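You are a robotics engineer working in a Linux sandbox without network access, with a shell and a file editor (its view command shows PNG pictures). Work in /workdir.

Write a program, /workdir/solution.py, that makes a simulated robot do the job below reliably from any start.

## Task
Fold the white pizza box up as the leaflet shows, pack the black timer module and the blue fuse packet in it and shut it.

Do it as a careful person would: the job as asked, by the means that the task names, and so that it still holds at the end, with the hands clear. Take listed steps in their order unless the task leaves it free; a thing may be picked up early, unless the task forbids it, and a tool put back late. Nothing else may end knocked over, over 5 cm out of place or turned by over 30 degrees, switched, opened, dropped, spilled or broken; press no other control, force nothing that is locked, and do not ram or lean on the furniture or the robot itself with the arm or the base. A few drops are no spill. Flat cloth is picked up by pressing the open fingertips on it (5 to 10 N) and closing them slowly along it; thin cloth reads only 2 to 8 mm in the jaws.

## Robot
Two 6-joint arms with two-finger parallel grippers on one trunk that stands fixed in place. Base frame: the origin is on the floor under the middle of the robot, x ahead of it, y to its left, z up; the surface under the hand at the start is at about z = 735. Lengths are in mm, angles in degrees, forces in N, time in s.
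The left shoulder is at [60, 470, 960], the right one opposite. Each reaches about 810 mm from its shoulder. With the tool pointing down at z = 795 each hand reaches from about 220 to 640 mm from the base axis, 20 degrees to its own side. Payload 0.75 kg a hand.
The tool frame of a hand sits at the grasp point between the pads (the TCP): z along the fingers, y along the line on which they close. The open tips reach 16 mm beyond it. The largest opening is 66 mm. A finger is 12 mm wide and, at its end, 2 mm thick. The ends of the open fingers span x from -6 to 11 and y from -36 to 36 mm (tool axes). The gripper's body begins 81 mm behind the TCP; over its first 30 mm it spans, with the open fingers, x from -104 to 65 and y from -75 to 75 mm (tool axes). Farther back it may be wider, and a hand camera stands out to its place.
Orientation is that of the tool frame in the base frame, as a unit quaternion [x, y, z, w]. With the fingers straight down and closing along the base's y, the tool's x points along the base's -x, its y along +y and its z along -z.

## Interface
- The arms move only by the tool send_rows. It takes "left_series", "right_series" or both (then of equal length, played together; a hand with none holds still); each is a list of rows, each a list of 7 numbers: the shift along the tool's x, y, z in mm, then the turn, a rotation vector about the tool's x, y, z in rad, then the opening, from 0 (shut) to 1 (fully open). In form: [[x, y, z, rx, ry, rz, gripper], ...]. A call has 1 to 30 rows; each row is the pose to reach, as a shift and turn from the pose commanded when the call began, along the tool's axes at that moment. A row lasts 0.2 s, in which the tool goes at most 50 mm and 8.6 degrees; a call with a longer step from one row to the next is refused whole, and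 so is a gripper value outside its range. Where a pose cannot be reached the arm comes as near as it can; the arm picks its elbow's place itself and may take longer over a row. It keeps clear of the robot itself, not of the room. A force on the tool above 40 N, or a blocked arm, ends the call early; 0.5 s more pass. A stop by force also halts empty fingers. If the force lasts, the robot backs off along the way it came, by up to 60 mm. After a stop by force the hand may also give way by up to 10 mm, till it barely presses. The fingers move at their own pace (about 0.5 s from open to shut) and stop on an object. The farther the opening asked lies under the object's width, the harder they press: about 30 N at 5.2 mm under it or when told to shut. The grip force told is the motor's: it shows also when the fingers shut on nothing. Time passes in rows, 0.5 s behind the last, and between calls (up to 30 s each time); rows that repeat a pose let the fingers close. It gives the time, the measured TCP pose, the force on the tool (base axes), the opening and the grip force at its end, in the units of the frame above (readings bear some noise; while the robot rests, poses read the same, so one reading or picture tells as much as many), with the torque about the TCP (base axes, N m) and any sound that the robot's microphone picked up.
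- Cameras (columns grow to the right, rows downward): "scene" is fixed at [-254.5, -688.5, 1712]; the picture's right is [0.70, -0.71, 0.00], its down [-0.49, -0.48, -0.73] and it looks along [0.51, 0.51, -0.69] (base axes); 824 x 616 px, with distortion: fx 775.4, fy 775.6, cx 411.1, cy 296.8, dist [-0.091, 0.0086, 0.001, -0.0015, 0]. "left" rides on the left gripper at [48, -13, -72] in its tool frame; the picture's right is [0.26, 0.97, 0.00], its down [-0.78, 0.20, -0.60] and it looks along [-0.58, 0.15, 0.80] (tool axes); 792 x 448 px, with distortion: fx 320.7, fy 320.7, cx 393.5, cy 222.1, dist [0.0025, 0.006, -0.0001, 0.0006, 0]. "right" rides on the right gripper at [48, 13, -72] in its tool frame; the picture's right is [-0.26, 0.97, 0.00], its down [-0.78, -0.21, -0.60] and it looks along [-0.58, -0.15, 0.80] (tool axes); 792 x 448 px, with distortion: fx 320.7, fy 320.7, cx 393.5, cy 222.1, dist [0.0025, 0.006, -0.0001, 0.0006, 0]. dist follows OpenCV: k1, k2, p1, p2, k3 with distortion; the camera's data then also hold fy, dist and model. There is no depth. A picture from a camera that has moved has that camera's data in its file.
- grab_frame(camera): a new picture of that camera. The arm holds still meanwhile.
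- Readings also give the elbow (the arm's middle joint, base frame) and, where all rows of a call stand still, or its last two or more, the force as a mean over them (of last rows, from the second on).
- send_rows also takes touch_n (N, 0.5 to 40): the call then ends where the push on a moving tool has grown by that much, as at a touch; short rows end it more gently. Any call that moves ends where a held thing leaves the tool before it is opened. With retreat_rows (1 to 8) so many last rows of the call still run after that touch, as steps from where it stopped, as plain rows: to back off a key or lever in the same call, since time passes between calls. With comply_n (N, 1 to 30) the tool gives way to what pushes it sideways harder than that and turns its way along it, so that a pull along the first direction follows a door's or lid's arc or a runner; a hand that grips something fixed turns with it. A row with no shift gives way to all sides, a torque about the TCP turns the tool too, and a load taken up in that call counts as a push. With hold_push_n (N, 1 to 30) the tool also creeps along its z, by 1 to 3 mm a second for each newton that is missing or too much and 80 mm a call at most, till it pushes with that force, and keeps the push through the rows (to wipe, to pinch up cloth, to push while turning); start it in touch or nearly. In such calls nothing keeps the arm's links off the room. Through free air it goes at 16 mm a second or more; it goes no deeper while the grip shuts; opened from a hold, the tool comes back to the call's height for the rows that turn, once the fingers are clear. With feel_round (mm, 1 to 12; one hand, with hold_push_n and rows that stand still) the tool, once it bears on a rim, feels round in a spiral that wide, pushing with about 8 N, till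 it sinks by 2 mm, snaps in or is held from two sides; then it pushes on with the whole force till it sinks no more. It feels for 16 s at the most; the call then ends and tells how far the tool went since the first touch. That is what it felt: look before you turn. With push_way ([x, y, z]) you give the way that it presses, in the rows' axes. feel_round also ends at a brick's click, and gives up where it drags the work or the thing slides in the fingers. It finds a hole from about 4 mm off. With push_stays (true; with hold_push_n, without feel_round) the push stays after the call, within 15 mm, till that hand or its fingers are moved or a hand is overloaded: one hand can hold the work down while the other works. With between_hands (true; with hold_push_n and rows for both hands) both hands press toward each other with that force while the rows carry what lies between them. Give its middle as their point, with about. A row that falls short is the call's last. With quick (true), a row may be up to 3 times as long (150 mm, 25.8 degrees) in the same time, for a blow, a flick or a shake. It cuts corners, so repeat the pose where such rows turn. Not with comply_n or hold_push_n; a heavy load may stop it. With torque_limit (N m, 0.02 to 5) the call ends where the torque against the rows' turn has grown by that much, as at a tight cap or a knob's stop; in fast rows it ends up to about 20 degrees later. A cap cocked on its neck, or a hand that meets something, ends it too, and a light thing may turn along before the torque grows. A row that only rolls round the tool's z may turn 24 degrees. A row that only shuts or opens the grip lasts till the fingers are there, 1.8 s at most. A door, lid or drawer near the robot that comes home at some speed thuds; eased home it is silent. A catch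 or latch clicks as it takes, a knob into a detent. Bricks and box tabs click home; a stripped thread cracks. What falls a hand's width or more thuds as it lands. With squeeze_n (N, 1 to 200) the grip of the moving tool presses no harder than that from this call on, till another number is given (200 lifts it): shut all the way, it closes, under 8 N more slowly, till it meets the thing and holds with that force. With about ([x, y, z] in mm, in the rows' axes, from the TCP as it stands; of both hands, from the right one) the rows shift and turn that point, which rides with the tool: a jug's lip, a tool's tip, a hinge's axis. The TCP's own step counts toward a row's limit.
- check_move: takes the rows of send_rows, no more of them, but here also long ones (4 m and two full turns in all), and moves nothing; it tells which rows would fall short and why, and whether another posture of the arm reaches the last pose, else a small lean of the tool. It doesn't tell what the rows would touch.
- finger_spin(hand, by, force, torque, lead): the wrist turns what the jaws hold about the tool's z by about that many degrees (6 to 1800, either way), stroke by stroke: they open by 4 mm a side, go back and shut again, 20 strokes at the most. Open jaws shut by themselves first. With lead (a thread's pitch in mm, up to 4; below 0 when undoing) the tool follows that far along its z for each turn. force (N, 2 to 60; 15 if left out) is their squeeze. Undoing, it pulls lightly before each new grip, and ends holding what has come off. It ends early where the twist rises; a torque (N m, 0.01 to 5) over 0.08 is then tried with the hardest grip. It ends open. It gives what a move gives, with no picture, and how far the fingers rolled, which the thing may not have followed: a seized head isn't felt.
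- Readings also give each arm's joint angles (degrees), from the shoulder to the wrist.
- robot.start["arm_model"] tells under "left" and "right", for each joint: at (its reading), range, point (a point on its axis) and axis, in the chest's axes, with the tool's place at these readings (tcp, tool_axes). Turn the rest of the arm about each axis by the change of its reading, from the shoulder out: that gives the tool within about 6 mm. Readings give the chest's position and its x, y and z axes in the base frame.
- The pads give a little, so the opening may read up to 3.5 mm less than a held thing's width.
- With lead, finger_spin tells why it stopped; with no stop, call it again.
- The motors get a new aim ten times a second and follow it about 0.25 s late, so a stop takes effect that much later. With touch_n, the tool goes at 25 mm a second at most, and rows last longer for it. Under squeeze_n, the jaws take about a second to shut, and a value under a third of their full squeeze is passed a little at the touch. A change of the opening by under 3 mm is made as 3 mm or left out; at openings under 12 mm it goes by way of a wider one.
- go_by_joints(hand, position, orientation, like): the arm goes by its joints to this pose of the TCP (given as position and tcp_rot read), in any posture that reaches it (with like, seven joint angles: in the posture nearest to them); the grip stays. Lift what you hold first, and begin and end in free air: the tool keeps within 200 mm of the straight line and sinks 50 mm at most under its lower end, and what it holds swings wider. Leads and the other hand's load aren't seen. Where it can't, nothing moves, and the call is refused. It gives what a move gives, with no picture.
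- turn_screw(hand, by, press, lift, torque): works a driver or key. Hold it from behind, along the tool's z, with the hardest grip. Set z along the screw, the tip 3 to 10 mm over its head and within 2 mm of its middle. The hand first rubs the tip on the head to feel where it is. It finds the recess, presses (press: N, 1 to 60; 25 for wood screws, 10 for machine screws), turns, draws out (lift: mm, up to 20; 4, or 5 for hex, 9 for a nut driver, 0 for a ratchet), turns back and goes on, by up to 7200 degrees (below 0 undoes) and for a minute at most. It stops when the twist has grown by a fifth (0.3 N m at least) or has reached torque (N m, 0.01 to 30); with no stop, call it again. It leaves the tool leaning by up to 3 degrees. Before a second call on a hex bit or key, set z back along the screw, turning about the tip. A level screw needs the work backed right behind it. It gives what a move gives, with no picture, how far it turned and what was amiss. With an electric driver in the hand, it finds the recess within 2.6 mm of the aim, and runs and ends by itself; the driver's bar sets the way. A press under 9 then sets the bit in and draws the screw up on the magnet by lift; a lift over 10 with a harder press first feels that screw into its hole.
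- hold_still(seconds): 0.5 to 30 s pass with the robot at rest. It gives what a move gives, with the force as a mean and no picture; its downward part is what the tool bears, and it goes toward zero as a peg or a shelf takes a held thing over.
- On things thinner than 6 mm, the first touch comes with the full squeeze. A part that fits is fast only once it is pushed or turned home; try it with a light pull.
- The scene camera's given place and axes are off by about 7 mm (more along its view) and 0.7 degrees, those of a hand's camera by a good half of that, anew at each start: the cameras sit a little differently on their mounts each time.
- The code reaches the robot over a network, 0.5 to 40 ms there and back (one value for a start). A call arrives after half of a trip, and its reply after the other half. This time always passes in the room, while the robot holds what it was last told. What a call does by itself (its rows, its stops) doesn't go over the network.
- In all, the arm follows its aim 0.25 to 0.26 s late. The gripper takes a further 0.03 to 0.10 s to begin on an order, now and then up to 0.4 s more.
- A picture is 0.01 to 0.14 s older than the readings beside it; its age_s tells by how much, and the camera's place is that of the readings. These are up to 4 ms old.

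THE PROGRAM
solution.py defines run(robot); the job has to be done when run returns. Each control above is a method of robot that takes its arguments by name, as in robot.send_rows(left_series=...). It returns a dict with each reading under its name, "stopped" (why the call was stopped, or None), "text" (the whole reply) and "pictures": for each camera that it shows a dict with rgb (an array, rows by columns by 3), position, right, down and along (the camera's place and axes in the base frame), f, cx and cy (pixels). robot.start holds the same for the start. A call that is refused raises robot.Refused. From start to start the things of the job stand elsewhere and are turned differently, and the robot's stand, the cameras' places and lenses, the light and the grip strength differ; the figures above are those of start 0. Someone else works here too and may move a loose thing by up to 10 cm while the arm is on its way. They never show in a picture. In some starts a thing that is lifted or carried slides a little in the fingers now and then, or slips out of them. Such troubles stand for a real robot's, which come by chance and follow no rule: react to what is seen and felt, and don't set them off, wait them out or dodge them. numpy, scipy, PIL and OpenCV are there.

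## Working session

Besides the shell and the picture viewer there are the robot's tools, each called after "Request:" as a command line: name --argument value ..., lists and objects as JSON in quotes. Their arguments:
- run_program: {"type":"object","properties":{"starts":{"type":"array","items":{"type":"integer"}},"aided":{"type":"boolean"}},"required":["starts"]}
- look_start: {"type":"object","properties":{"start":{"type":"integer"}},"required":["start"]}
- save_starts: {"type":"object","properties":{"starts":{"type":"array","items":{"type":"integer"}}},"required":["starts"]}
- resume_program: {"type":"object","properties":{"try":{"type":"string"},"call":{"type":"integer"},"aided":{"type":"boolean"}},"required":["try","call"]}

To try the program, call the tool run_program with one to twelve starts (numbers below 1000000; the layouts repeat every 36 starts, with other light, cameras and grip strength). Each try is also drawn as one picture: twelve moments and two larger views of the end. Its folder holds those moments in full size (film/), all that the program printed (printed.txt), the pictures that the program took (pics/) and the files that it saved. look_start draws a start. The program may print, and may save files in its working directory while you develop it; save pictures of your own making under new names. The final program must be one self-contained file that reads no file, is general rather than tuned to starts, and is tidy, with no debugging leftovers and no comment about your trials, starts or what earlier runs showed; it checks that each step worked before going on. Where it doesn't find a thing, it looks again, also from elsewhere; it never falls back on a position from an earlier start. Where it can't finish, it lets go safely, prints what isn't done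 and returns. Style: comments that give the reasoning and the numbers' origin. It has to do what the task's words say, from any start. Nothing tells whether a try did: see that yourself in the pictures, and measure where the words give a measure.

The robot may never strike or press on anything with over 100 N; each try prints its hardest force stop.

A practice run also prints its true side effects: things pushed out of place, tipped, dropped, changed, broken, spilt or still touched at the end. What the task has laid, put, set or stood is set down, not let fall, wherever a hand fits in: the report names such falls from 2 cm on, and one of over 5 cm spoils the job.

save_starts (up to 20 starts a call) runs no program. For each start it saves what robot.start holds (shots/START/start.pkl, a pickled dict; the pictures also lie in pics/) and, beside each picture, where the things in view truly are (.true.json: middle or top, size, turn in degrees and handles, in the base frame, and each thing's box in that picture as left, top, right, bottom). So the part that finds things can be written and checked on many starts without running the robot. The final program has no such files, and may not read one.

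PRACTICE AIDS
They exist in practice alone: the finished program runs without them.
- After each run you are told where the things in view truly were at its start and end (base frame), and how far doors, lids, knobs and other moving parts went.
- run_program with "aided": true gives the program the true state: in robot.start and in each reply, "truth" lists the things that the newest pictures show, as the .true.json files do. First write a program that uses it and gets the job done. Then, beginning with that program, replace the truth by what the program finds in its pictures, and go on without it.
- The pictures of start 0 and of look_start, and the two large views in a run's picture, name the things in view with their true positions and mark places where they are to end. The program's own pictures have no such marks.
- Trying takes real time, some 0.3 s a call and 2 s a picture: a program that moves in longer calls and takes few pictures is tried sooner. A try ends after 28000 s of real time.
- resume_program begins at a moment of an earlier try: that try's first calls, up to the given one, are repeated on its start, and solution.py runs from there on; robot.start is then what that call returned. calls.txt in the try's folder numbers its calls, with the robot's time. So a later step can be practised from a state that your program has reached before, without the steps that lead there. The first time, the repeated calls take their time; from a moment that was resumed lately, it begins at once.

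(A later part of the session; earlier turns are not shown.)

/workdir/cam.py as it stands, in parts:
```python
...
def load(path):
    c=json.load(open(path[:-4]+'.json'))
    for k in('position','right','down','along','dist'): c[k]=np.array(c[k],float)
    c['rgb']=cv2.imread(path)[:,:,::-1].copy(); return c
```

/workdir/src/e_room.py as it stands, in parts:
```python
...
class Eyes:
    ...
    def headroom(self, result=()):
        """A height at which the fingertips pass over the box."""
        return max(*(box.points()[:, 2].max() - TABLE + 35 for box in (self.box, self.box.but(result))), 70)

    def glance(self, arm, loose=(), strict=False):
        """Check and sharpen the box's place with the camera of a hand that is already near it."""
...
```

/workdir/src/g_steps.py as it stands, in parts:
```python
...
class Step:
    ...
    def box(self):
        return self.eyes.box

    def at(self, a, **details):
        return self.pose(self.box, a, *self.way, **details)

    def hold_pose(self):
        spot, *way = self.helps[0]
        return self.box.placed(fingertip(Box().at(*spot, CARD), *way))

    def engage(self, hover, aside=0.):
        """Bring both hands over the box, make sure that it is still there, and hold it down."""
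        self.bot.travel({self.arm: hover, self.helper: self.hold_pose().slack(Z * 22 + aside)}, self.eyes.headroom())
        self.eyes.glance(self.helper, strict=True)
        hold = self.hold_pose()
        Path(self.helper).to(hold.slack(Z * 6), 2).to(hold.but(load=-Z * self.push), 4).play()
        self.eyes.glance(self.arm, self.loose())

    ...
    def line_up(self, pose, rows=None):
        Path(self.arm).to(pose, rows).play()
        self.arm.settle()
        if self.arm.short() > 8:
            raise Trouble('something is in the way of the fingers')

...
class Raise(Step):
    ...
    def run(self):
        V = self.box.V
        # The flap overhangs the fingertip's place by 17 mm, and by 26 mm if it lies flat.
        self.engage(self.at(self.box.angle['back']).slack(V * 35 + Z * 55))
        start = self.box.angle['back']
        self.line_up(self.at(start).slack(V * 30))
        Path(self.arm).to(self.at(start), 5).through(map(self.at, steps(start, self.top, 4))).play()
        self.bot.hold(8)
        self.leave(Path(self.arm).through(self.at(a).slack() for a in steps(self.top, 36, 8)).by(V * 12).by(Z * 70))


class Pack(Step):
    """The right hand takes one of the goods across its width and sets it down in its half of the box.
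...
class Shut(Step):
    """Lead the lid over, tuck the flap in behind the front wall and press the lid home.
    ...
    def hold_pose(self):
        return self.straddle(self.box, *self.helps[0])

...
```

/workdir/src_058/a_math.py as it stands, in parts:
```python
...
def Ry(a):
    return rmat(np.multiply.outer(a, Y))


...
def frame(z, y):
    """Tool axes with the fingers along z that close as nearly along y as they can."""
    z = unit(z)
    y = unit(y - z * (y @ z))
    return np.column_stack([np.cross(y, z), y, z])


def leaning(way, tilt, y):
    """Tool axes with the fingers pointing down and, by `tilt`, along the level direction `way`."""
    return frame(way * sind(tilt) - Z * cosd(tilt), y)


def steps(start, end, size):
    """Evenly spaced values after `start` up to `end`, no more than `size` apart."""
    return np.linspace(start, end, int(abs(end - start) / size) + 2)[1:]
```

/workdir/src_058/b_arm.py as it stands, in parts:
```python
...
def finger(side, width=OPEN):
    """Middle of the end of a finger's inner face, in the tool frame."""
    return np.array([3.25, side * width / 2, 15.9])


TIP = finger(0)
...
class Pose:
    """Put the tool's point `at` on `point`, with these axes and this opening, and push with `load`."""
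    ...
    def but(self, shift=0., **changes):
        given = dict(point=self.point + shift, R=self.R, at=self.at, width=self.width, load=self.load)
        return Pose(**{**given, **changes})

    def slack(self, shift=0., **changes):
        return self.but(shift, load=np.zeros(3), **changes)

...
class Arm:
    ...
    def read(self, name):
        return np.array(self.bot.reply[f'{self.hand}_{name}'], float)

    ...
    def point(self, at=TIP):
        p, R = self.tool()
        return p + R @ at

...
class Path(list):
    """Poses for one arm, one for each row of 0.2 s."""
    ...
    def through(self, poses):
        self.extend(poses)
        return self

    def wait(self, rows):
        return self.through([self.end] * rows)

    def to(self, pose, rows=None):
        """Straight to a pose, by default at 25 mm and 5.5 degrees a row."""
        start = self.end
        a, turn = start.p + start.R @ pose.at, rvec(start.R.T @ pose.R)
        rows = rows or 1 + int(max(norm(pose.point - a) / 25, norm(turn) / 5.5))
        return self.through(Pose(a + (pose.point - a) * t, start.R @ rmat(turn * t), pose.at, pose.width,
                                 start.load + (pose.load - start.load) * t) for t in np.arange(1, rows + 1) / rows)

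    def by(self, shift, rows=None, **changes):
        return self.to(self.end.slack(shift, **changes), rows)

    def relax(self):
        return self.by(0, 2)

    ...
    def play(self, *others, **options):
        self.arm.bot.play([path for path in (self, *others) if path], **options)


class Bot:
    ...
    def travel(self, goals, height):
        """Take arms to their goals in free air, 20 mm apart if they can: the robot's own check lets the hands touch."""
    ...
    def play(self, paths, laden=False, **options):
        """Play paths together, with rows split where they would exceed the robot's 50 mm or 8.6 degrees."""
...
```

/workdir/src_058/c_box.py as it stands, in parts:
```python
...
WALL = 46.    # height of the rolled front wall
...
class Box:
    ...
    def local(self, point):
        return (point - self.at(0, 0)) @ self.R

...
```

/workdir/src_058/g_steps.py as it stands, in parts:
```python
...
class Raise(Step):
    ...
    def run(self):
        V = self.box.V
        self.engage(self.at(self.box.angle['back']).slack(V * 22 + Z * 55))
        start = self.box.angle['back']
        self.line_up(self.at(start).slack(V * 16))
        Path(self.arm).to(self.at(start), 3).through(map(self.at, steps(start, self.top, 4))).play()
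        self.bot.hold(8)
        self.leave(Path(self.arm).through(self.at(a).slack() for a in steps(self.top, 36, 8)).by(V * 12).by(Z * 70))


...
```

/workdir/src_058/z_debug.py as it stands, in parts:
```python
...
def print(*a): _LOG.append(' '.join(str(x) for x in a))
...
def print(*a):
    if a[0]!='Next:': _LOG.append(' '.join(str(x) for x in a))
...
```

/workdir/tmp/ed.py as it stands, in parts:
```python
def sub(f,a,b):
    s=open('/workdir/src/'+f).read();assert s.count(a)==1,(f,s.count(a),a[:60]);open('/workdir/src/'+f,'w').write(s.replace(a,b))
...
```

View /workdir/tmp/o.png

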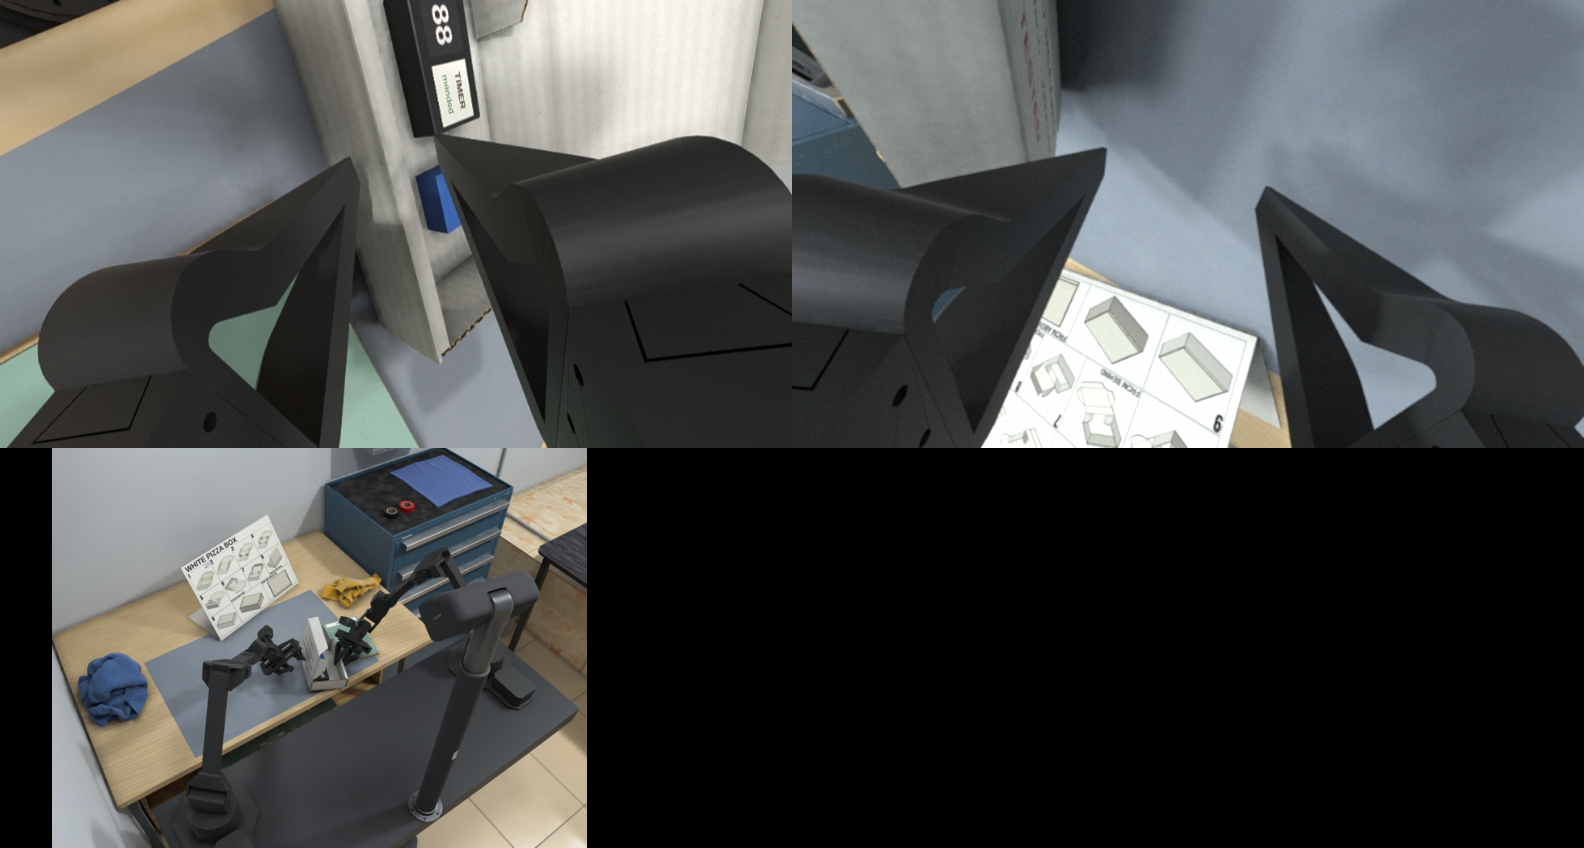

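```bash
cd /workdir; cat tmp/t72.py; ls runs | sed 's/_start.*//' | uniq -c | tail -16; ./py tmp/t72.py 055 056 057 060 063
```

```text
from lib import *
for R in sys.argv[1:]:
  for d in sorted(glob.glob(f'/workdir/runs/{R}_start*')):
    rec=pickle.load(open(d+'/rec.pkl','rb'));st=pickle.load(open(d+'/state.pkl','rb'))
    log=open(d+'/log.txt').read().splitlines();mark=0
    for li,l in enumerate(log):
        m=re.match(r'\s+look (\d+)',l)
        if m: mark=int(m[1])
        if l.startswith('STEP shut'):
            hand=re.search(r"\['(\w+)'",l)[1];other='left' if hand=='right' else 'right'
            reply={};prev=None;T={}
            for i,(k,kw,r) in enumerate(rec):
                old=reply;reply={**reply,**r};To=dict(T)
                for e in r.get('truth') or []: T[e['name'].replace('white pizza box','').strip()]=e
                if i+1>mark+4 and k=='send_rows' and len(kw.get(other+'_series',[]))in(9,10,11) and not kw.get(hand+'_series') and prev==hand:
                    box=Box((*To['']['centre'][:2],To['']['yaw']))
                    bot=type('B',(),{})();bot.reply=old;arm=Arm(bot,other);arm.cal=st['cal'][other=='right']
                    R_=arm.tool()[1]
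                    out=f' tip{box.local(arm.point())} low{box.local(arm.point(low_corner(R_)))} F{np.array(old[other+"_ft_force"])@box.R} '
                    out+=' '.join(f"{n[:2]}{To[n]['now']:.0f}>{T[n]['now']:.0f}" for n in('front wall','wall top','inner wall','lid flap','lid'))
                    print(d[14:17],d[23:],i+1,l[14:].replace("'",'')[-14:].ljust(14),out);break
                if k=='send_rows': prev=hand if kw.get(hand+'_series') and not kw.get(other+'_series') else None
                if i+1>mark+30: break
      1 049
      1 050
     10 051
     10 052
     10 053
      1 054
     12 055
     12 056
      1 057
     12 058
     12 059
      4 060
      1 061
      1 062
      1 063
      1 064
055 36 599  0), [(1, 0)]]  tip[  0.8 -56.3  46.6] low[  0.8 -57.4  45.6] F[-1.5 -4.5 20.2] fr91>89 wa82>82 in97>97 li51>42 li61>61
055 40 520 15), [(1, 0)]]  tip[  7.7 -54.9  47.9] low[  7.8 -55.9  46.8] F[-0.8 -2.  22.6] fr91>89 wa85>85 in94>94 li53>42 li61>62
055 53 657 15), [(1, 0)]]  tip[ -0.  -64.5  44.7] low[ -0.  -65.5  43.7] F[-2.  -2.3 21.6] fr90>89 wa80>80 in99>99 li53>44 li64>63
055 53 689 15), [(1, 0)]]  tip[ -1.6 -65.   44.6] low[ -1.6 -66.   43.6] F[-3.2 -1.7 20.9] fr90>89 wa80>80 in99>99 li54>44 li72>71
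055 53 719 15), [(1, 0)]]  tip[ -1.2 -64.9  44.7] low[ -1.2 -65.9  43.6] F[-2.4 -1.1 20.3] fr90>89 wa80>80 in99>99 li54>47 li71>70
055 59 606  0), [(1, 0)]]  tip[  5.2 -56.9  45.9] low[  5.2 -58.   44.8] F[-0.9 -5.2 23.3] fr91>89 wa83>83 in96>96 li54>43 li61>61
055 63 537  0), [(1, 0)]]  tip[  0.7 -53.8  46.5] low[  0.7 -54.9  45.5] F[-0.7 -1.4 19.3] fr91>89 wa83>83 in96>96 li52>42 li60>61
055 65 656  0), [(1, 0)]]  tip[  1.4 -59.7  46. ] low[  1.4 -60.8  45. ] F[-1.3 -4.5 20.6] fr91>89 wa89>89 in90>90 li54>46 li62>62
055 66 600  0), [(1, 0)]]  tip[ -6.9 -57.5  45.5] low[ -6.9 -58.6  44.4] F[-2.3 -4.4 20.7] fr91>89 wa86>86 in92>93 li53>42 li63>62
055 66 681 15), [(1, 0)]]  tip[ -6.  -60.9  43.3] low[ -6.  -61.9  42.2] F[-3.3 -3.  20.2] fr91>89 wa90>90 in88>89 li56>47 li71>69
055 66 681 15), [(1, 0)]]  tip[ -6.  -60.9  43.3] low[ -6.  -61.9  42.2] F[-3.3 -3.  20.2] fr91>89 wa90>90 in88>89 li56>47 li71>69
055 67 571  0), [(1, 0)]]  tip[ -5.4 -58.7  46.1] low[ -5.4 -59.8  45. ] F[-2.4 -1.4 20. ] fr90>89 wa88>88 in91>91 li54>44 li62>61
055 68 510  0), [(1, 0)]]  tip[ -4.1 -55.1  47. ] low[ -4.  -56.1  45.9] F[-0.3  0.1 21.7] fr90>89 wa80>80 in99>99 li52>43 li61>61
055 69 534 , [(-1, -15)]]  tip[  1.  -56.8  48.2] low[  5.9 -57.   46.3] F[ 8.5 -4.2 24.5] fr91>89 wa88>88 in91>91 li53>42 li60>62
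055 70 563 ), [(1, -15)]]  tip[ -1.  -56.1  46.1] low[ -5.9 -56.2  44.1] F[-2.7 -1.7 21.2] fr90>90 wa92>74 in87>104 li56>51 li59>38
055 70 582 ), [(1, -30)]]  tip[ -0.5 -55.4  47.2] low[ -4.8 -54.7  44.4] F[-1.2  0.8 19.3] fr89>89 wa91>91 in88>88 li55>44 li62>63
055 71 525  0), [(1, 0)]]  tip[ -1.2 -58.6  45.6] low[ -1.2 -59.7  44.5] F[-3.2 -4.5 20.9] fr90>89 wa80>80 in99>99 li53>42 li62>63
055 71 560  0), [(1, 0)]]  tip[ -4.3 -57.5  45.9] low[ -4.3 -58.5  44.9] F[-2.2 -1.5 20.7] fr90>89 wa80>80 in99>99 li56>48 li70>68
056 37 539 0), [(1, 15)]]  tip[  5.2 -58.3  46.8] low[ 10.1 -58.4  44.9] F[-1.7 -4.4 22. ] fr91>89 wa84>84 in95>95 li53>44 li60>61
056 38 588 ), [(1, -15)]]  tip[  0.  -54.   48.6] low[ -4.8 -54.1  46.6] F[-1.4 -2.2 21.5] fr89>89 wa80>80 in99>99 li52>44 li61>62
056 39 648  0), [(1, 0)]]  tip[  0.5 -55.2  47.3] low[  0.5 -56.3  46.2] F[ 0.9 -1.8 20.2] fr90>89 wa80>80 in98>98 li52>44 li61>60
056 41 473 ), [(1, -15)]]  tip[ -5.7 -61.4  47.7] low[-10.5 -61.5  45.7] F[-3.6 -1.8 21.4] fr89>89 wa84>84 in95>95 li48>39 li61>62
056 42 557  0), [(1, 0)]]  tip[ -1.4 -56.8  45.7] low[ -1.4 -57.9  44.6] F[-1.2 -1.2 20. ] fr90>89 wa92>92 in87>87 li50>42 li62>62
056 45 488  0), [(1, 0)]]  tip[ -3.8 -56.9  46.7] low[ -3.8 -57.9  45.6] F[-1.4 -1.4 20.4] fr90>89 wa86>86 in93>93 li55>44 li61>61
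056 51 510 , [(-1, -15)]]  tip[  5.  -57.8  48. ] low[  9.8 -57.9  46. ] F[ 3.1 -3.1 22.7] fr90>89 wa84>84 in95>95 li51>41 li59>62
056 53 696 15), [(1, 0)]]  tip[  0.6 -62.   46.5] low[  0.6 -63.1  45.4] F[-2.5 -3.2 21.6] fr90>89 wa83>83 in96>96 li52>43 li63>62
056 64 613  0), [(1, 0)]]  tip[  0.8 -57.4  46.3] low[  0.8 -58.5  45.2] F[-2.  -1.3 23.1] fr91>89 wa81>81 in98>98 li49>39 li60>61
056 66 618  0), [(1, 0)]]  tip[ -7.3 -58.8  45.9] low[ -7.4 -59.9  44.8] F[-1.4 -3.7 20.7] fr91>89 wa86>86 in93>93 li49>39 li63>62
056 70 562 ), [(1, -15)]]  tip[ -4.6 -56.6  45.9] low[ -9.4 -56.8  43.9] F[-5.  -1.4 21.4] fr90>89 wa90>79 in89>100 li53>44 li59>39
056 71 520  0), [(1, 0)]]  tip[ -3.7 -57.   46.7] low[ -3.7 -58.1  45.6] F[-1.6 -2.5 19.3] fr90>89 wa81>81 in98>98 li53>44 li62>61
060 149 558 0), [(1, 15)]]  tip[ -2.4 -62.9  47.2] low[ -2.1 -63.8  46.1] F[-1.4 -3.5 16.8] fr90>89 wa81>81 in98>98 li52>42 li58>60
060 152 616 ), [(1, -15)]]  tip[ -0.3 -57.6  47.1] low[ -0.7 -58.5  46. ] F[-3.2 -0.2 17.5] fr90>89 wa83>83 in96>96 li52>42 li58>61
060 185 538 ), [(1, -15)]]  tip[ -6.8 -60.3  47.3] low[ -7.2 -61.3  46.2] F[-2.3 -1.4 18.1] fr89>89 wa82>82 in97>97 li51>43 li59>61
060 188 590 5), [(1, 15)]]  tip[  1.6 -58.4  46.4] low[  1.9 -59.3  45.3] F[-0.6 -2.4 17.4] fr90>89 wa90>90 in90>90 li57>54 li58>58
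060 188 609 15), [(1, 0)]]  tip[  1.2 -56.4  46.9] low[  1.2 -57.4  45.8] F[-1.  -1.6 17. ] fr90>89 wa90>90 in90>90 li56>44 li69>72
```

```bash
cd /workdir; cat tmp/t82.py;  ./py tmp/t82.py 055 056 057 060 063
```

```text
from lib import *
import lib;from lib import _B
# end of the lead in each Shut: fingertip middle in the box frame
for d in sorted(sum((glob.glob(f'/workdir/runs/{r}_*') for r in sys.argv[1:]),[])):
    try: rec=pickle.load(open(d+'/rec.pkl','rb'));st=pickle.load(open(d+'/state.pkl','rb'))
    except Exception: continue
    src=open(d+'/solution.py').read();n0=int(re.search(r'RESUME=\((\d+)',src)[1]) if 'RESUME=(' in src else 0
    M=sorted(st['marks'])
    for m0,m1 in zip(M,M[1:]):
        if 'lid' not in st['marks'][m1][2] or 'flap' not in st['marks'][m1][2] or m1<n0+5: continue
        out=[];T={};box=Box(*st['truth'][m0]);reply={};grabs=0
        for i,(k,kw,r) in enumerate(rec,n0+1):
            reply.update(r)
            for e in r.get('truth') or []: T[e['name'].replace('white pizza box ','')]=e
            if not m0+2<i<m1: continue
            if k=='grab_frame': grabs+=1;continue
            if grabs==2 and k=='send_rows':
                hs=[h for h in('left','right') if h+'_series' in kw]
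                if not out: lead=hs[0];out.append(lead[0]);continue
                if hs!=[lead]: break
                bot=type('B',(),{})();bot.reply=reply;arm=Arm(bot,lead);arm.cal=st['cal'][lead=='right']
                out.append(f"{len(kw[lead+'_series'])}:{box.local(arm.point())[1:]} F{(np.array(reply[lead+'_ft_force'])@box.R)[1:]} {T['back wall']['now']:.0f}/{T['lid']['now']:.0f}")
        a=st['truth'][m1][1];print(d[-12:].replace('_start','.'),m1,'OK ' if a['back']+a['lid']>180 else 'BAD',f"{st['truth'][m0][1]['back']+st['truth'][m0][1]['lid']:.0f}",' '.join(out))
/055.36 621 OK  46 l 30:[38.9 69.5] F[-2.8  1.6] 91/54 7:[45.9 47.2] F[5.8 6.5] 91/61
/055.40 542 OK  45 l 30:[41.6 67.4] F[-5.   0.9] 91/57 7:[48.9 47.2] F[6.6 5.8] 91/61
/055.53 679 BAD 46 l 30:[36.6 68.8] F[-3.3  1.1] 91/58 7:[42.3 49.1] F[3.5 4.8] 91/64
/055.53 709 BAD 97 l 24:[44.9 47.2] F[2.6 2.7] 85/72
/055.53 739 OK  110 l 24:[44.1 48.2] F[3.5 2.3] 85/71
/055.59 626 OK  41 l 30:[33.3 74.7] F[-5.1  1.1] 91/54 8:[45.5 47.9] F[2.6 5. ] 91/61
/055.63 558 OK  45 l 30:[39.2 69.8] F[-3.8  1.6] 91/54 7:[45.1 48.1] F[6.7 8.1] 91/60
/055.65 675 OK  38 l 30:[26.2 77.3] F[-0.7  3.7] 91/56 9:[42.6 49.3] F[1.4 3. ] 91/62
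/055.66 623 BAD 39 l 30:[30.  77.4] F[-4.1  0.7] 91/54 9:[44.7 48.1] F[3.7 6.2] 91/63
/055.66 635 BAD 163 l 8:[40.1 43.8] F[ 8.7 38. ] 91/72
/055.66 650 BAD 163 l 8:[40.4 45.7] F[11.4 37.7] 91/72
/055.66 671 BAD 97 
/055.66 702 OK  97 l 24:[45.4 48.4] F[3.1 3. ] 85/71
/055.67 592 OK  48 l 30:[38.2 70.4] F[-4.3  0.8] 91/55 7:[45.3 47.1] F[3.4 4.2] 91/62
/055.68 529 OK  51 l 30:[44.5 64.2] F[-3.9  1.8] 91/55 6:[45.5 47. ] F[3.5 4.4] 91/61
/055.69 556 OK  34 r 30:[27.8 83.3] F[-5.2  1. ] 91/53 10:[47.4 49.5] F[5.6 7.4] 91/60
/055.70 573 BAD 37 l 30:[30.5 77.9] F[-4.8  0.9] 91/54 9:[47.1 49.1] F[9.3 8.4] 91/59
/055.70 605 OK  86 l 27:[43.6 53.1] F[9.1 8.1] 86/62
/055.71 550 BAD 38 l 30:[27.6 77.8] F[-3.6  0.4] 91/55 9:[44.  48.2] F[6.6 6.8] 91/62
/055.71 577 OK  94 l 25:[44.5 48.5] F[3.7 3.4] 85/70
/056.37 557 OK  46 l 30:[38.5 68.8] F[-3.2  1. ] 91/55 7:[44.4 49.3] F[5.4 5.7] 91/60
/056.38 610 OK  43 l 30:[34.7 73.5] F[-4.2  0.5] 91/56 8:[47.9 48.6] F[10.   9.3] 91/61
/056.39 669 OK  45 l 30:[40.2 69.9] F[-3.4  1.1] 91/54 7:[48.3 46.4] F[8.1 5.6] 91/61
/056.41 493 OK  50 l 30:[46.4 64.3] F[-4.1  1.8] 91/56 6:[46.8 48.1] F[8.2 7.2] 91/61
/056.42 579 OK  47 l 30:[38.  69.1] F[-3.8  1. ] 91/56 7:[45.  47.3] F[6.3 5.2] 91/62
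/056.45 511 OK  46 l 30:[39.5 69.5] F[-3.7  0.7] 91/54 7:[46.5 46.2] F[3.1 4.5] 91/61
/056.51 533 OK  43 r 30:[36.9 72.8] F[-4.8  0.9] 91/56 8:[47.5 50.9] F[9.5 7.8] 91/59
/056.53 719 OK  45 l 30:[37.1 69.4] F[-2.4  1.1] 91/57 7:[42.6 51.4] F[2.2 4.4] 90/63
/056.64 637 OK  45 l 30:[43.4 69.6] F[-4.3  0.8] 91/53 7:[48.2 48.3] F[2.9 4.7] 91/60
/056.66 640 OK  46 l 30:[40.4 69. ] F[-4.1  0.9] 91/55 7:[47.4 45.6] F[3.9 4. ] 91/63
/056.70 573 BAD 47 l 30:[40.7 68.4] F[-5.1  0.2] 91/57 7:[46.3 51.3] F[9.3 8.8] 91/59
/056.70 576 BAD 77 
/056.70 579 BAD 77 
/056.70 582 BAD 77 
/056.70 585 BAD 77 
/056.71 539 OK  41 l 30:[33.7 71.6] F[-3.7  1.9] 91/56 8:[45.8 47.4] F[5.6 5.7] 91/62
/057.70 604 OK  47 l 30:[41.1 68.4] F[-5.   1.4] 91/57 7:[47.1 50.7] F[6.4 7.9] 91/60
060.149 577 OK  44 l 30:[34.9 74.4] F[-3.2  0.5] 91/53 8:[43.8 51. ] F[8.  9.1] 91/58
060.152 637 OK  46 l 30:[41.2 68.6] F[-4.  -0.4] 91/55 7:[46.4 50.6] F[5.1 7. ] 91/58
060.185 559 OK  46 l 30:[41.2 68.8] F[-5.1  1.3] 91/56 7:[47.2 49.9] F[10.4  8.7] 91/59
060.188 599 BAD 41 l 30:[27.6 72.9] F[-0.7  3.9] 86/65 8:[35.2 68.3] F[ 7.5 21.4] 91/58
060.188 632 OK  97 l 24:[45.1 50.2] F[6.4 5.6] 85/69
```

```bash
cd /workdir; cat runs/063_start152/log.txt; ./py tmp/t20.py 063_start152 557 585; ./py tmp/t20.py 063_start152 557 585 x | cut -c 95-; cat res2.py tmp/xshut.py; cat src/z_debug.py
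```

```text
  look 554 fr=89 to=90 in=89 ba=44 fl=53 si-=90 fe-=90 be-=89 wi-=101 si+=90 fe+=90 be+=87 wi+=98 |[398.9 -58.1 -19.3] off [-0.2  0.3 -0.1] to-7 in+7 274/343 0.2s 
STEP shut lid 10 ['left', (1, -15), [(1, 15)]]
    glance 558 right 18/26 [-0.4 -0.3 -0.3] off [-0.6 -0.  -0.4] to-7 in+7
    glance 560 left 0/1 [0. 0. 0.] off [-0.6 -0.1 -0.4] to-7 in+7
    steer 1.3 [0.  0.4] [0.4 0. ]
    steer 2.5 [-0.4  1. ] [ 0.7 -0.8]
    steer 2.3 [-1.6  2. ] [ 2.2 -1.1]
    steer 4.1 [-3.5  0.5] [ 3.3 -0.9]
    steer 5.8 [-5.5 -1.5] [5.5 0.4]
trouble the flap did not go in
557 send_ 28/28 t1264 | [ -0.4 218.6  98.6] w60 F[ 0.3 -0.1  1.3] | [ -1.3 -57.2  68.2] w1 F[1.2 0.9 1. ] fw89 wt90 iw89 ls90 rs90 lfe90 rfe90
558 grab_ 0/0 t1264 | [ -0.4 218.6  98.6] w60 F[ 0.3 -0.1  1.3] | [ -1.3 -57.2  68.2] w1 F[1.2 0.9 1. ] fw89 wt90 iw89 ls90 rs90 lfe90 rfe90
559 send_ 0/6 t1265 | [ -0.4 218.6  98.6] w60 F[ 0.1 -0.6  0.9] | [ -0.  -58.3  46.3] w0 F[ 0.1  0.6 14.6] fw89 wt90 iw89 ls90 rs90 lfe90 rfe90
560 grab_ 0/0 t1265 | [ -0.4 218.6  98.6] w60 F[ 0.1 -0.6  0.9] | [ -0.  -58.3  46.3] w0 F[ 0.1  0.6 14.6] fw89 wt90 iw89 ls90 rs90 lfe90 rfe90
561 send_ 4/0 t1267 | [  2.8 199.2  81.7] w60 F[-2.6  1.1  1.4] | [  0.1 -58.2  46.4] w0 F[ 0.5  0.3 15. ] fw89 wt90 iw89 ls90 rs90 lfe90 rfe90
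562 send_ 30/0 t1273 | [-5.  34.5 68.7] w60 F[ 2.7 -1.7  4.4] | [ -0.2 -58.5  46.1] w0 F[ 0.2 -2.5 15.6] fw89 wt90 iw89 ls90 lfe90 rfe90
563 send_ 7/0 t1276 | [-1.7 40.5 62.1] w53 F[-10.5   7.8  16.8] | [ -0.7 -58.3  45.9] w0 F[ 0.7 -0.2 14.7] fw89 wt90 iw89 rs90 lfe90 rfe90
564 send_ 0/11 t1278 | [-0.3 43.  51. ] w54 F[-0.4  1.7  2.2] | [ -0.5 -72.8 111.5] w0 F[ 1.  -1.8 -3.6] fw89 wt78 iw101 rs90 lfe90 rfe90
565 send_ 2/2 t1279 | [ 1.3 45.9 49. ] w54 F[0.6 2.2 2.8] | [  2.4 -60.7 108.8] w0 F[-3.  -6.9  4.6] fw91 wt76 iw103 ls90 lfe90 rfe90
566 send_ 2/2 t1280 | [ 1.7 47.2 48.4] w54 F[1.4 2.6 0. ] | [  2.  -61.2 100.9] w0 F[-0.6 -5.7  6.6] fw91 wt77 iw102 ls90 lfe91 rfe91
567 send_ 2/2 t1281 | [ 1.3 48.  47.6] w54 F[ 1.1  2.9 -1.2] | [  0.8 -62.2  92.2] w0 F[-0.2 -4.1  5.3] fw91 wt82 iw96 ls90 lfe91 rfe91
568 send_ 2/2 t1282 | [ 1.9 47.2 49.3] w54 F[ 1.5  2.3 -1.7] | [  1.  -62.4  90.6] w0 F[-1.8 -5.6  4.3] fw91 wt83 iw96 ls90 lfe91 rfe91
569 send_ 2/2 t1283 | [ 3.4 48.  51.4] w53 F[ 2.4  3.8 -1. ] | [  1.5 -60.6  83.2] w0 F[-2.7 -8.8  4.4] fw91 wt87 iw92 ls90 lfe91 rfe91
570 send_ 2/2 t1284 | [ 3.7 49.  52. ] w54 F[2.1 6.4 3.8] | [  1.9 -59.   83.9] w0 F[ -1.4 -10.3   3.3] fw91 wt87 iw92 ls90 lfe91 rfe91
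571 send_ 2/2 t1285 | [ 4.7 49.8 52.1] w53 F[-1.3 10.9  5.5] | [  2.4 -60.   75.4] w0 F[ -2.3 -16.9   7.6] fw91 wt92 iw88 ls90 lfe91 rfe91
572 send_ 2/2 t1286 | [ 5.  50.6 52.1] w53 F[-0.5 13.1  8.4] | [  2.6 -59.3  76.2] w0 F[ -1.8 -17.    2.1] fw91 wt92 iw88 ls90 lfe91 rfe91
.2 0.9 1. ] l0 lf53 llw101 rlw98 ls90 rs90
 0.9 1. ] l0 lf53 llw101 rlw98 ls90 rs90
1  0.6 14.6] l0 lf53 llw101 rlw98 ls90 rs90
1  0.6 14.6] l0 lf53 llw101 rlw98 ls90 rs90
5  0.3 15. ] l0 lf53 llw101 rlw98 ls90 rs90
-2.5 15.6] bw88 l62 lf46 llw101 rlw98 ls90
7 -0.2 14.7] bw91 l50 lf42 llw101 rlw98 rs90
-1.8 -3.6] bw90 l47 lf42 llw101 rlw98 rs90
  4.6] bw91 l59 lf42 llw101 rlw98 ls90
  6.6] bw91 l62 lf42 llw101 rlw98 ls90
4.1  5.3] bw91 l66 lf42 llw101 rlw98 ls90
5.6  4.3] bw91 l65 lf42 llw101 rlw98 ls90
8.8  4.4] bw91 l64 lf47 llw101 rlw98 ls90
.3   3.3] bw91 l64 lf47 llw101 rlw98 ls90
-16.9   7.6] bw91 l62 lf53 llw101 rlw98 ls90
-17.    2.1] bw91 l62 lf53 llw101 rlw98 ls90
#!/usr/bin/env python3
"""res2.py CALRUN CALL STAGE "place" "angles" [extra python]: resume an unaided try with another run's calibration."""
import sys,pickle,zlib,base64,os,numpy as np
s=pickle.load(open(f'/workdir/runs/{sys.argv[1]}/state.pkl','rb'));n=int(sys.argv[2])
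A={'front':89,'top':83,'inner':96,**{k+t:89.5 for k in('side','front ear','back ear') for t in'-+'},**eval(sys.argv[5])}
s['marks']={n:(np.array(eval(sys.argv[4]),float),A,{},int(sys.argv[3]))};s.pop('truth',0);s.pop('glances',0)
open('/workdir/tmp/res.py','w').write(f"RESUME=({n},'{base64.b64encode(zlib.compress(pickle.dumps(s))).decode()}')\n"+'\n'.join(sys.argv[6:])+'\n')
os.system('/workdir/mk.sh tmp/res.py')
Pack.done=lambda s,b:True
_sp=Shut.perform
def _p(self,*a):
    try: _sp(self,*a)
    except Trouble as t: print('trouble',t)
    raise SystemExit
Shut.perform=_p
_main=main
def main(r):
    try: _main(r)
    except SystemExit: pass

# ---------------- practice-only helpers
import builtins,traceback,pickle
np.set_printoptions(precision=1,suppress=True,linewidth=200)
_LOG=[];_REC=[];_N=[0];TRUTH={}
def print(*a): _LOG.append(' '.join(str(x) for x in a))
class _Spy:
    def __init__(s,r): s._r=r;s.start=r.start;s.Refused=r.Refused;_tr(r.start)
    def __getattr__(s,k):
        f=getattr(s._r,k)
        def g(**kw):
            _N[0]+=1
            r=f(**kw);_tr(r)
            if r.get('stopped'): print('  [stopped]',_N[0],r['stopped'][:140])
            for a,b in r.items():
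                if 'reach' in a or 'sound' in a or not a.startswith(('left','right','time','chest','taken','stop','text','pictures','truth','hardest','the ')): print('  [key]',_N[0],a[:12],str(b)[:130])
            for l in r['text'].split('\n'):
                if not l.startswith(('left','right','time','chest','taken','stop','hardest','heard')): print('  [txt]',_N[0],l[:140])
            _REC.append((k,kw,{a:b for a,b in r.items() if a not in('pictures','text')}))
            return r
        return g
def _tr(r):
    for e in r.get('truth') or []: TRUTH[e['name'].replace('white pizza box ','')]=dict(e,n=_N[0])
TN={'white pizza box':('base',0,0),'front wall':('front',0,-83.2),'wall top':('top',0,-108.2),'inner wall':('inner',0,-132.5),'back wall':('back',0,83.3),'lid':('lid',0,161.3),'lid flap':('flap',0,234.9)}
for w,s,t in(('left',-1,'-'),('right',1,'+')):
    TN.update({w+' side':('side'+t,s*113.2,0),w+' front ear':('front ear'+t,s*113,-85.3),w+' back ear':('back ear'+t,s*113,82.6),w+' lid wing':('wing'+t,s*102.7,164)})
def true_box():
    last=max(e['n'] for e in TRUTH.values());b=TRUTH['white pizza box']
    box=Box((*b['centre'][:2],b['yaw']),{TN[n][0]:e['now'] for n,e in TRUTH.items() if n in TN and 'now' in e})
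    use=[n for n,e in TRUTH.items() if n in TN and e['n']>=last-1]
    def res(x):
        R,t=box.but(place=x).frames();return np.concatenate([(t[NAMES.index(TN[n][0])]+R[NAMES.index(TN[n][0])]@[*TN[n][1:],0]-TRUTH[n]['centre'])[:2] for n in use]+[(x-box.place)*.05])
    return box.but(place=least_squares(res,box.place,loss='soft_l1').x)
def short(n): return (''.join(w[0] for w in n.split()) if ' ' in n else n[:2])+(n[-1] if n[-1] in '+-' else '')
def angles(b=None):
    b=b or true_box();return f'#{_N[0]} '+' '.join(f"{short(n)}={a:.0f}" for n,a in b.angle.items() if abs(a)>=1.5)+f" |{b.place}"

import time,base64,zlib
STATE=dict(marks={},gauge=None);RESUME=None;OVERRIDE=False;_T0=time.time()
def mine():
    t=true_box();a,b=STATE['gauge'];return t.but(place=[*(b.origin+b.R@a.R.T@(t.origin-a.origin))[:2],wrap(t.place[2]+b.place[2]-a.place[2])])
def off(box,t):
    last=max(e['n'] for e in TRUTH.values());fresh={TN[n][0] for n,e in TRUTH.items() if n in TN and e['n']>=last-1}
    d=difference(box.place,t.place);da={n:box.angle[n]-t.angle[n] for n in NAMES if n in fresh}
    return d,da,f'off {d} '+' '.join(f'{short(n)}{a:+.0f}' for n,a in da.items() if abs(a)>2.5)
_track=track
def track(views,box,result,*a):
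    n=_N[0]-len(views);STATE['marks'][n]=(box.place,box.angle,dict(result),STATE.get('stage',0));t0=time.process_time()
    b=_track(views,box,result,*a)
    if not TRUTH: print('  look',n,angles(b) if b else None);return b
    t=mine();STATE.setdefault('truth',{})[n]=(t.place,t.angle)
    if b:
        d,da,text=off(b,t);c,e=agreement(views,b);bad=norm(d*SLIDE_MM)>6 or max(abs(a) for n,a in da.items() if n not in('top','inner'))>7
        print('  look',n,angles(t).split(' ',1)[1],text,f'{c.sum():.0f}/{e.sum()} {time.process_time()-t0:.1f}s','BAD'*int(bad))
    else: print('  look',n,angles(t),'LOST')
    return t if OVERRIDE and (not b or bad) else b
_glance=Eyes.glance
def glance(self,arm,*a,**k):
    before=self.box;view=self.view;vs=[]
    self.view=lambda c:(vs.append(view(c)),vs[0])[1]
    try: _glance(self,arm,*a,**k)
    finally:
        del self.view;c,e=agreement(vs,self.box);STATE.setdefault('glances',{})[_N[0]]=(before.place,before.angle,a)
        print('    glance',_N[0],arm.hand,f'{c.sum():.0f}/{e.sum()}',difference(self.box.place,before.place),off(self.box,mine())[2] if TRUTH else '')
Eyes.glance=glance
def main(robot):
    if RESUME: _N[0]=RESUME[0]
    J=Job(robot);E=J.eyes;first=0
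    if RESUME:
        STATE.update(pickle.loads(zlib.decompress(base64.b64decode(RESUME[1]))));E.room=Room.__new__(Room);E.room.__dict__.update(STATE['room'])
        if STATE.get('g'): STATE['gauge']=[Box(p) for p in STATE['g']]
        for a,c in zip(J.bot.arms,STATE['cal']): a.cal=c;a.forget()
        J.bot.restate();place,angle,result,first=STATE['marks'][RESUME[0]];E.box=Box(place,angle);STATE['stage']=first
    else:
        E.calibrate();STATE.update(cal=[a.cal for a in J.bot.arms],room=E.room.__dict__,place=E.box.place);result={}
        if TRUTH: STATE['gauge']=true_box(),E.box;STATE['g']=[b.place for b in STATE['gauge']]
    J.look(result);stages=leaflet(Box(STATE['place']))
    for i in range(first,min(len(stages),LAST+1)):
        STATE['stage']=i;J.finish(stages[i],sum(stages[i+1:],[]));print(f"-- stage {i} done, robot {J.bot.reply['time_s']:.0f} s, real {time.time()-_T0:.0f} s")
    J.bot.hold(10);J.look()
    if LAST>8: J.finish(stages[-1],[]);print('-- all done')
LAST=99
class Enough(Exception): pass
def fine(cls,rows=3,stop=True):
    old=cls.run;eng=cls.engage
    def engage(self,*a): eng(self,*a);Bot.ROWS=rows
    def run(self):
        try: old(self)
        except Trouble as t:
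            print('trouble',t)
            if not stop: raise
        finally: Bot.ROWS=30
        if stop: raise Enough
    cls.run=run;cls.engage=engage
def run(robot):
    try: main(_Spy(robot))
    except Exception: print(traceback.format_exc()[-900:]);builtins.print(traceback.format_exc()[-200:])
    open('log.txt','w').write('\n'.join(_LOG).replace('np.float64','')+'\n');pickle.dump(_REC,open('rec.pkl','wb'));STATE['gauge']=None;pickle.dump(STATE,open('state.pkl','wb'))
_settle=Arm.settle
def settle(self):
    _settle(self)
    if self.short()>3 or norm(self.read('ft_force'))>12: print('    short',_N[0],round(self.short(),1),self.read('ft_force'))
Arm.settle=settle
def _wrap(cls,name,before=None,after=None):
    old=getattr(cls,name)
    def new(self,*a,**k):
        if before: before(self,*a)
        r=old(self,*a,**k)
        if after: after(self,r,*a)
        return r
    setattr(cls,name,new)
_wrap(Step,'perform',lambda s,e,*plan:print('STEP',s,round(s._score),list(plan)))
_wrap(Step,'plan',after=lambda s,r,*a:setattr(s,'_score',r[0]))
for _c in(Slide,Draw): _wrap(_c,'perform',lambda m,e:print('slide',m.move,round(m.score),m.ways,m.hand))
_wrap(Good,'match',after=lambda g,r,*a:setattr(g,'_best',max(r[0],getattr(g,'_best',0))))
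_wrap(Good,'find',lambda g,*a:setattr(g,'_best',0),lambda g,r,*a:print('    find',_N[0],g.name,r,round(g._best,2),g.foot,g.yaw))
_wrap(Eyes,'fit_arms',after=lambda e,r,shots:len(shots)>10 and print('misfit',np.round(r,1),e.box.place))
_wrap(Shut,'steer',after=lambda s,r,*a:print('    steer',round(r,1),*(x@s.box.R[:,1:] for x in s.extra.values())))
_bp=best_place
def best_place(*a):
    r=_bp(*a);print('goal',PLACES[r[0]],round(r[1]));return r
def attempt(self,action,*a):
    try: action(*a);return True
    except Exception as t:
        print('Trying again:',t if isinstance(t,Trouble) else 'BUG '+traceback.format_exc()[-600:]);self.let_go();return False
Job.attempt=attempt
def print(*a):
    if a[0]!='Next:': _LOG.append(' '.join(str(x) for x in a))
_wrap(Good,'unmoved',lambda g,*a:setattr(g,'_best',0),lambda g,r,*a:print('    near',_N[0],g.name,r,round(g._best,2)))
```

```bash
cd /workdir; cp src/g_steps.py tmp/g_variantB.py; cp src_058/g_steps.py src/g_steps.py; cat tmp/ed.py; cat > tmp/e2.py <<'E'
from ed import *
sub('g_steps',"""        self.engage(self.at(self.box.angle['back']).slack(V * 22 + Z * 55))
""","""        # The flap overhangs the fingertip's place by 17 mm, and by 26 mm if it lies flat.
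        self.engage(self.at(self.box.angle['back']).slack(V * 35 + Z * 55))
""")
sub('g_steps',"""        self.line_up(self.at(start).slack(V * 16))
        Path(self.arm).to(self.at(start), 3).through(map(self.at, steps(start, self.top, 4))).play()""","""        self.line_up(self.at(start).slack(V * 30))
        Path(self.arm).to(self.at(start), 5).through(map(self.at, steps(start, self.top, 4))).play()""")
E
cd tmp && python3 e2.py; cd ..; diff src_058/g_steps.py src/g_steps.py; sed -n '/^class Shut/,/^class Move/p' src/g_steps.py; ./py - <<'E'
from lib import *
rec=pickle.load(open('/workdir/runs/063_start152/rec.pkl','rb'))
for i,(k,kw,r) in enumerate(rec,550):
    if i in(559,562,563,564):
        print(i,[ (e['name'][16:],e['centre']) for e in r['truth'] if e['name'][16:] in('','front wall','wall top','inner wall')])
E
```

```text
def sub(f,a,b):
    s=open('/workdir/src/'+f).read();assert s.count(a)==1,(f,s.count(a),a[:60]);open('/workdir/src/'+f,'w').write(s.replace(a,b))
def between(f,a,z,b):
    s=open('/workdir/src/'+f).read();assert s.count(a)==1,(f,s.count(a),a[:60]);i=s.index(a);j=s.index(z,i+len(a)) if z else len(s);open('/workdir/src/'+f,'w').write(s[:i]+b+s[j:])
class Shut(Step):
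    """Lead the lid over, tuck the flap in behind the front wall and press the lid home.

    The stage `a` is the sum of the back wall's and the lid's angles. From 150 on the hand forks
    the box's back corner: one finger lies on the lid, the other backs the back wall.
    """
    push, name, result = 10., 'lid', SHUT

    def done(self, box):
        return box.shut and self.start(box) >= 174

    def start(self, box):
        return box.total('back', 'lid')

    def bent(self, box, a):
        lid = max(min(box.angle['lid'], 50), a - 90)
        return box.but({'back': a - lid, 'lid': lid})

    def pose(self, box, a, sign, skew):
        V, bent = box.V, self.bent(box, a)
        point, R = bent.on('lid', 0, 104.7 + np.interp(a, [80, 140, 146, 149], [100, 104, 54, 43.5]), -1)
        if a < 81:    # so far the lid overhangs, and the finger's side bears on its end
            point = bent.on('lid', 0, 217.7, -1)[0] - np.interp(a, [45, 81], [16, 13]) * (V * sind(9) + Z * cosd(9))
        # The second finger comes down 5 mm behind the corner, and only then closes in on the wall.
        width, tilt = np.interp(a, [149, 150], [60, 54]), np.interp(a, [100, 135, 146, 149, 165, 181], [30, 22, 22, 40, 33, 31])
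        force = min(np.interp(a, [90, 140, 149], [2, 2.8, 4.5]), (a - self.start(box)) / 20)
        load = unit(R[:, 2] - Z * np.interp(a, [100, 140], [0, 1])) * force
        return Pose(point, leaning(-V, tilt, sign * V) @ Ry(skew), finger(-sign, width + 2), width, load)

    def tucker(self, box, v, h, sign, skew):
        """On the front wall the fingertips' end is kept level: a corner would dig into a crease and stick there."""
        R = leaning(box.V, 45, sign * box.V) @ Ry(skew)
        return Pose(box.at(0, v, h), frame(R[:, 2], sign * Z) if h == WALL else R)

    def team(self, box):
        box = box.but(place=(0, 0, 0))
        lead = Strokes(SKEWS, lambda *way: [self.pose(box, a, *way) for a in (self.start(box), 135, 146, 150, 156, 166)], NOTHING)
        spots = (-57, WALL), (-57, WALL), (-57, WALL), (-92, 100), (-47, 68), (-51, 50)
        return Team(lead, Strokes(SKEWS, lambda *way: [self.tucker(box, *spot, *way) for spot in spots], NOTHING))

    def hold_pose(self):
        return self.tucker(self.box, -57, WALL, *self.helps[0])

    def on_flap(self, a, fold):
        """The tucking fingertip 24 mm down the flap, whose crease takes 0.09 N for each degree beyond its rest."""
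        point, R = self.bent(self.box, a).but({'flap': fold}).on('flap', 0, 241.7, -1)
        return self.tucker(self.box, *self.box.local(point)[1:], *self.helps[0]).but(load=R[:, 2] * .09 * max(fold - 52, 0))

    def steer(self, goals, within, rounds):
        """Bring soft arms to their goals against the card, adding 0.35 N for each mm that they are short."""
        for _ in range(rounds):
            self.bot.play([Path(arm).to(goal.but(load=goal.load + self.extra[arm]), 2) for arm, goal in goals.items()])
            short = {arm: goal.point - arm.point(goal.at) for arm, goal in goals.items()}
            for arm in goals:
                short[arm] -= self.box.U * (self.box.U @ short[arm])
                self.extra[arm] = np.clip(self.extra[arm] + .35 * short[arm], -5, 5)
            if max(map(norm, short.values())) < within:
                break
        return max(map(norm, short.values()))

    def tuck(self):
        """The flap's edge passes the front wall from 98 degrees on, while the lid is 19 degrees open or more.
        The fingertip sticks to the card, so its track sets both the flap's and the lid's angle. It aims 9 degrees
        beyond, since the back wall gives way, and the leading hand lags so as not to bring the lid down early."""
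        arm, helper, V = self.arm, self.helper, self.box.V
        self.extra = {arm: np.zeros(3), helper: np.zeros(3)}
        Path(helper).relax().by(Z * 7, 2).wait(1).by(Z * 40 - V * 38).to(self.on_flap(150, 15).slack(Z * 6 - V * 10)).play()
        self.steer({arm: self.at(150), helper: self.on_flap(150, 15)}, 1.5, 4)
        for a, fold, lag in (*np.linspace((150, 40, 0), (155, 107, 3), 6), (159, 106, 2.5), (163, 104.5, 1), (166, 102, 0)):
            tip, lid = self.on_flap(a, fold), self.at(a - lag)
            lid = lid.but(load=lid.load - V * (V @ tip.load))
            # A fingertip that has to push much harder than reckoned is too near the crease or on the flap's edge.
            if self.steer({arm: lid, helper: tip}, 2.5, 4 if fold > 100 else 2) > 6 or self.extra[helper] @ V > 4.9:
                raise Trouble('the flap did not go in')
        Path(helper).relax().by(Z * 5 - V * 25).play(Path(arm).to(self.at(168), 2))

    def run(self):
        arm, V = self.arm, self.box.V
        start = self.start(self.box)
        # A lid that has sprung back half way is seen only to about 10 degrees.
        self.engage(self.at(start).slack(V * (45 if 70 < start < 160 else 22) + Z * 20))
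        start = self.start(self.box)
        Path(arm).to(self.at(start), 4).play()
        if not self.box.shut:
            Path(arm).through(map(self.at, (*steps(start, 140, 4), *steps(140, 146, 1), *steps(146, 150, .7)))).play()
            self.tuck()
        path = Path(arm).through(self.at(a).but(load=-7 * Z) for a in (170, 174, 178, 181))
        path.to(path.end.but(load=-16 * Z), 4).play()
        self.bot.hold(10)
        self.leave(Path(arm).relax().by(Z * 8 + V * 4, 3).by(Z * 45 + V * 12, 5))


class Move:
559 [('', [396.0, -58.0, 736.0]), ('', [436.0, -60.0, 746.0]), ('wall top', [377.0, -113.0, 780.0]), ('front wall', [376.0, -116.0, 758.0]), ('inner wall', [378.0, -109.0, 758.0])]
562 [('', [396.0, -58.0, 736.0]), ('', [436.0, -60.0, 746.0]), ('wall top', [377.0, -113.0, 780.0]), ('front wall', [376.0, -116.0, 758.0]), ('inner wall', [378.0, -110.0, 758.0])]
563 [('', [397.0, -60.0, 736.0]), ('', [436.0, -62.0, 746.0]), ('wall top', [377.0, -115.0, 780.0]), ('front wall', [376.0, -118.0, 758.0]), ('inner wall', [378.0, -111.0, 758.0])]
564 [('', [380.0, -109.0, 776.0]), ('', [426.0, -104.0, 768.0]), ('wall top', [372.0, -129.0, 846.0]), ('front wall', [364.0, -142.0, 831.0]), ('inner wall', [367.0, -136.0, 828.0])]Traceback (most recent call last):
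  File "/workdir/tmp/e2.py", line 2, in <module>
    sub('g_steps',"""        self.engage(self.at(self.box.angle['back']).slack(V * 22 + Z * 55))
    ~~~^^^^^^^^^^^^^^^^^^^^^^^^^^^^^^^^^^^^^^^^^^^^^^^^^^^^^^^^^^^^^^^^^^^^^^^^^^^^^^^^^^^^^^^^^
    ""","""        # The flap overhangs the fingertip's place by 17 mm, and by 26 mm if it lies flat.
    ^^^^^^^^^^^^^^^^^^^^^^^^^^^^^^^^^^^^^^^^^^^^^^^^^^^^^^^^^^^^^^^^^^^^^^^^^^^^^^^^^^^^^^^^^^^^^^^^^
            self.engage(self.at(self.box.angle['back']).slack(V * 35 + Z * 55))
            ^^^^^^^^^^^^^^^^^^^^^^^^^^^^^^^^^^^^^^^^^^^^^^^^^^^^^^^^^^^^^^^^^^^
    """)
    ^^^^
  File "/workdir/tmp/ed.py", line 2, in sub
    s=open('/workdir/src/'+f).read();assert s.count(a)==1,(f,s.count(a),a[:60]);open('/workdir/src/'+f,'w').write(s.replace(a,b))
      ~~~~^^^^^^^^^^^^^^^^^^^
FileNotFoundError: [Errno 2] No such file or directory: '/workdir/src/g_steps'
```

```bash
cd /workdir/tmp && sed -i "s/'g_steps'/'g_steps.py'/" e2.py && python3 e2.py; cd ..; diff src_058/g_steps.py src/g_steps.py
cat > tmp/xpress.py <<'E'
Pack.done=lambda s,b:True
def _z():
    return TRUTH['wall top']['centre'][2],TRUTH['wall top']['now']
def _run(self):
    h=self.helper;V=self.box.V
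    self.bot.travel({h: self.hold_pose().slack(Z * 22)}, self.eyes.headroom())
    self.eyes.glance(h, strict=True)
    for v,load,width,tilt,u in CASES:
        R=leaning(V,tilt,self.helps[0][0]*V)@Ry(self.helps[0][1]);R=frame(R[:,2],self.helps[0][0]*Z)
        sg=self.helps[0][0]
        hold=Pose(self.box.at(u,v,WALL),R,finger(-sg*np.sign(width),abs(width)+2) if width else TIP,abs(width))
        Path(h).to(hold.slack(Z*20),3).wait(1).to(hold.slack(Z*6),2).to(hold.but(load=-Z*load),4).play()
        a=self.box.local(h.point(hold.at))
        Path(h).to(hold.but(load=-Z*load+3*V),3).wait(5).to(hold.but(load=-Z*load),3).wait(10).play()
        b=self.box.local(h.point(hold.at));F=h.read('ft_force')@self.box.R
        Path(h).relax().by(Z*7,2).wait(1).by(Z*8,2).play()
        z=_z();print(v,load,width,tilt,a,b,F,z,self.box.local(np.array(TRUTH['wall top']['centre'])))
        if z[0]>784: print('STUCK');break
    raise SystemExit
Shut.run=_run
_main=main
def main(r):
    try: _main(r)
    except SystemExit: pass
E
cat > tmp/bed.sh <<'E'
#!/bin/bash
cd /workdir; ./res2.py 060_start152 549 8 "(397.8,-58.6,-19.4)" "{'back':44,'lid':1,'flap':55,'wing-':101,'wing+':99}" "$@"
E
chmod +x tmp/bed.sh; tmp/bed.sh "$(cat tmp/xpress.py)" "CASES=[(v,L,0,45,0) for L in (6,10,15) for v in (-55,-56,-57,-58,-59,-60)]"
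```

```text
397c397,398
<         self.engage(self.at(self.box.angle['back']).slack(V * 22 + Z * 55))
---
>         # The flap overhangs the fingertip's place by 17 mm, and by 26 mm if it lies flat.
>         self.engage(self.at(self.box.angle['back']).slack(V * 35 + Z * 55))
399,400c400,401
<         self.line_up(self.at(start).slack(V * 16))
<         Path(self.arm).to(self.at(start), 3).through(map(self.at, steps(start, self.top, 4))).play()
---
>         self.line_up(self.at(start).slack(V * 30))
>         Path(self.arm).to(self.at(start), 5).through(map(self.at, steps(start, self.top, 4))).play()
```

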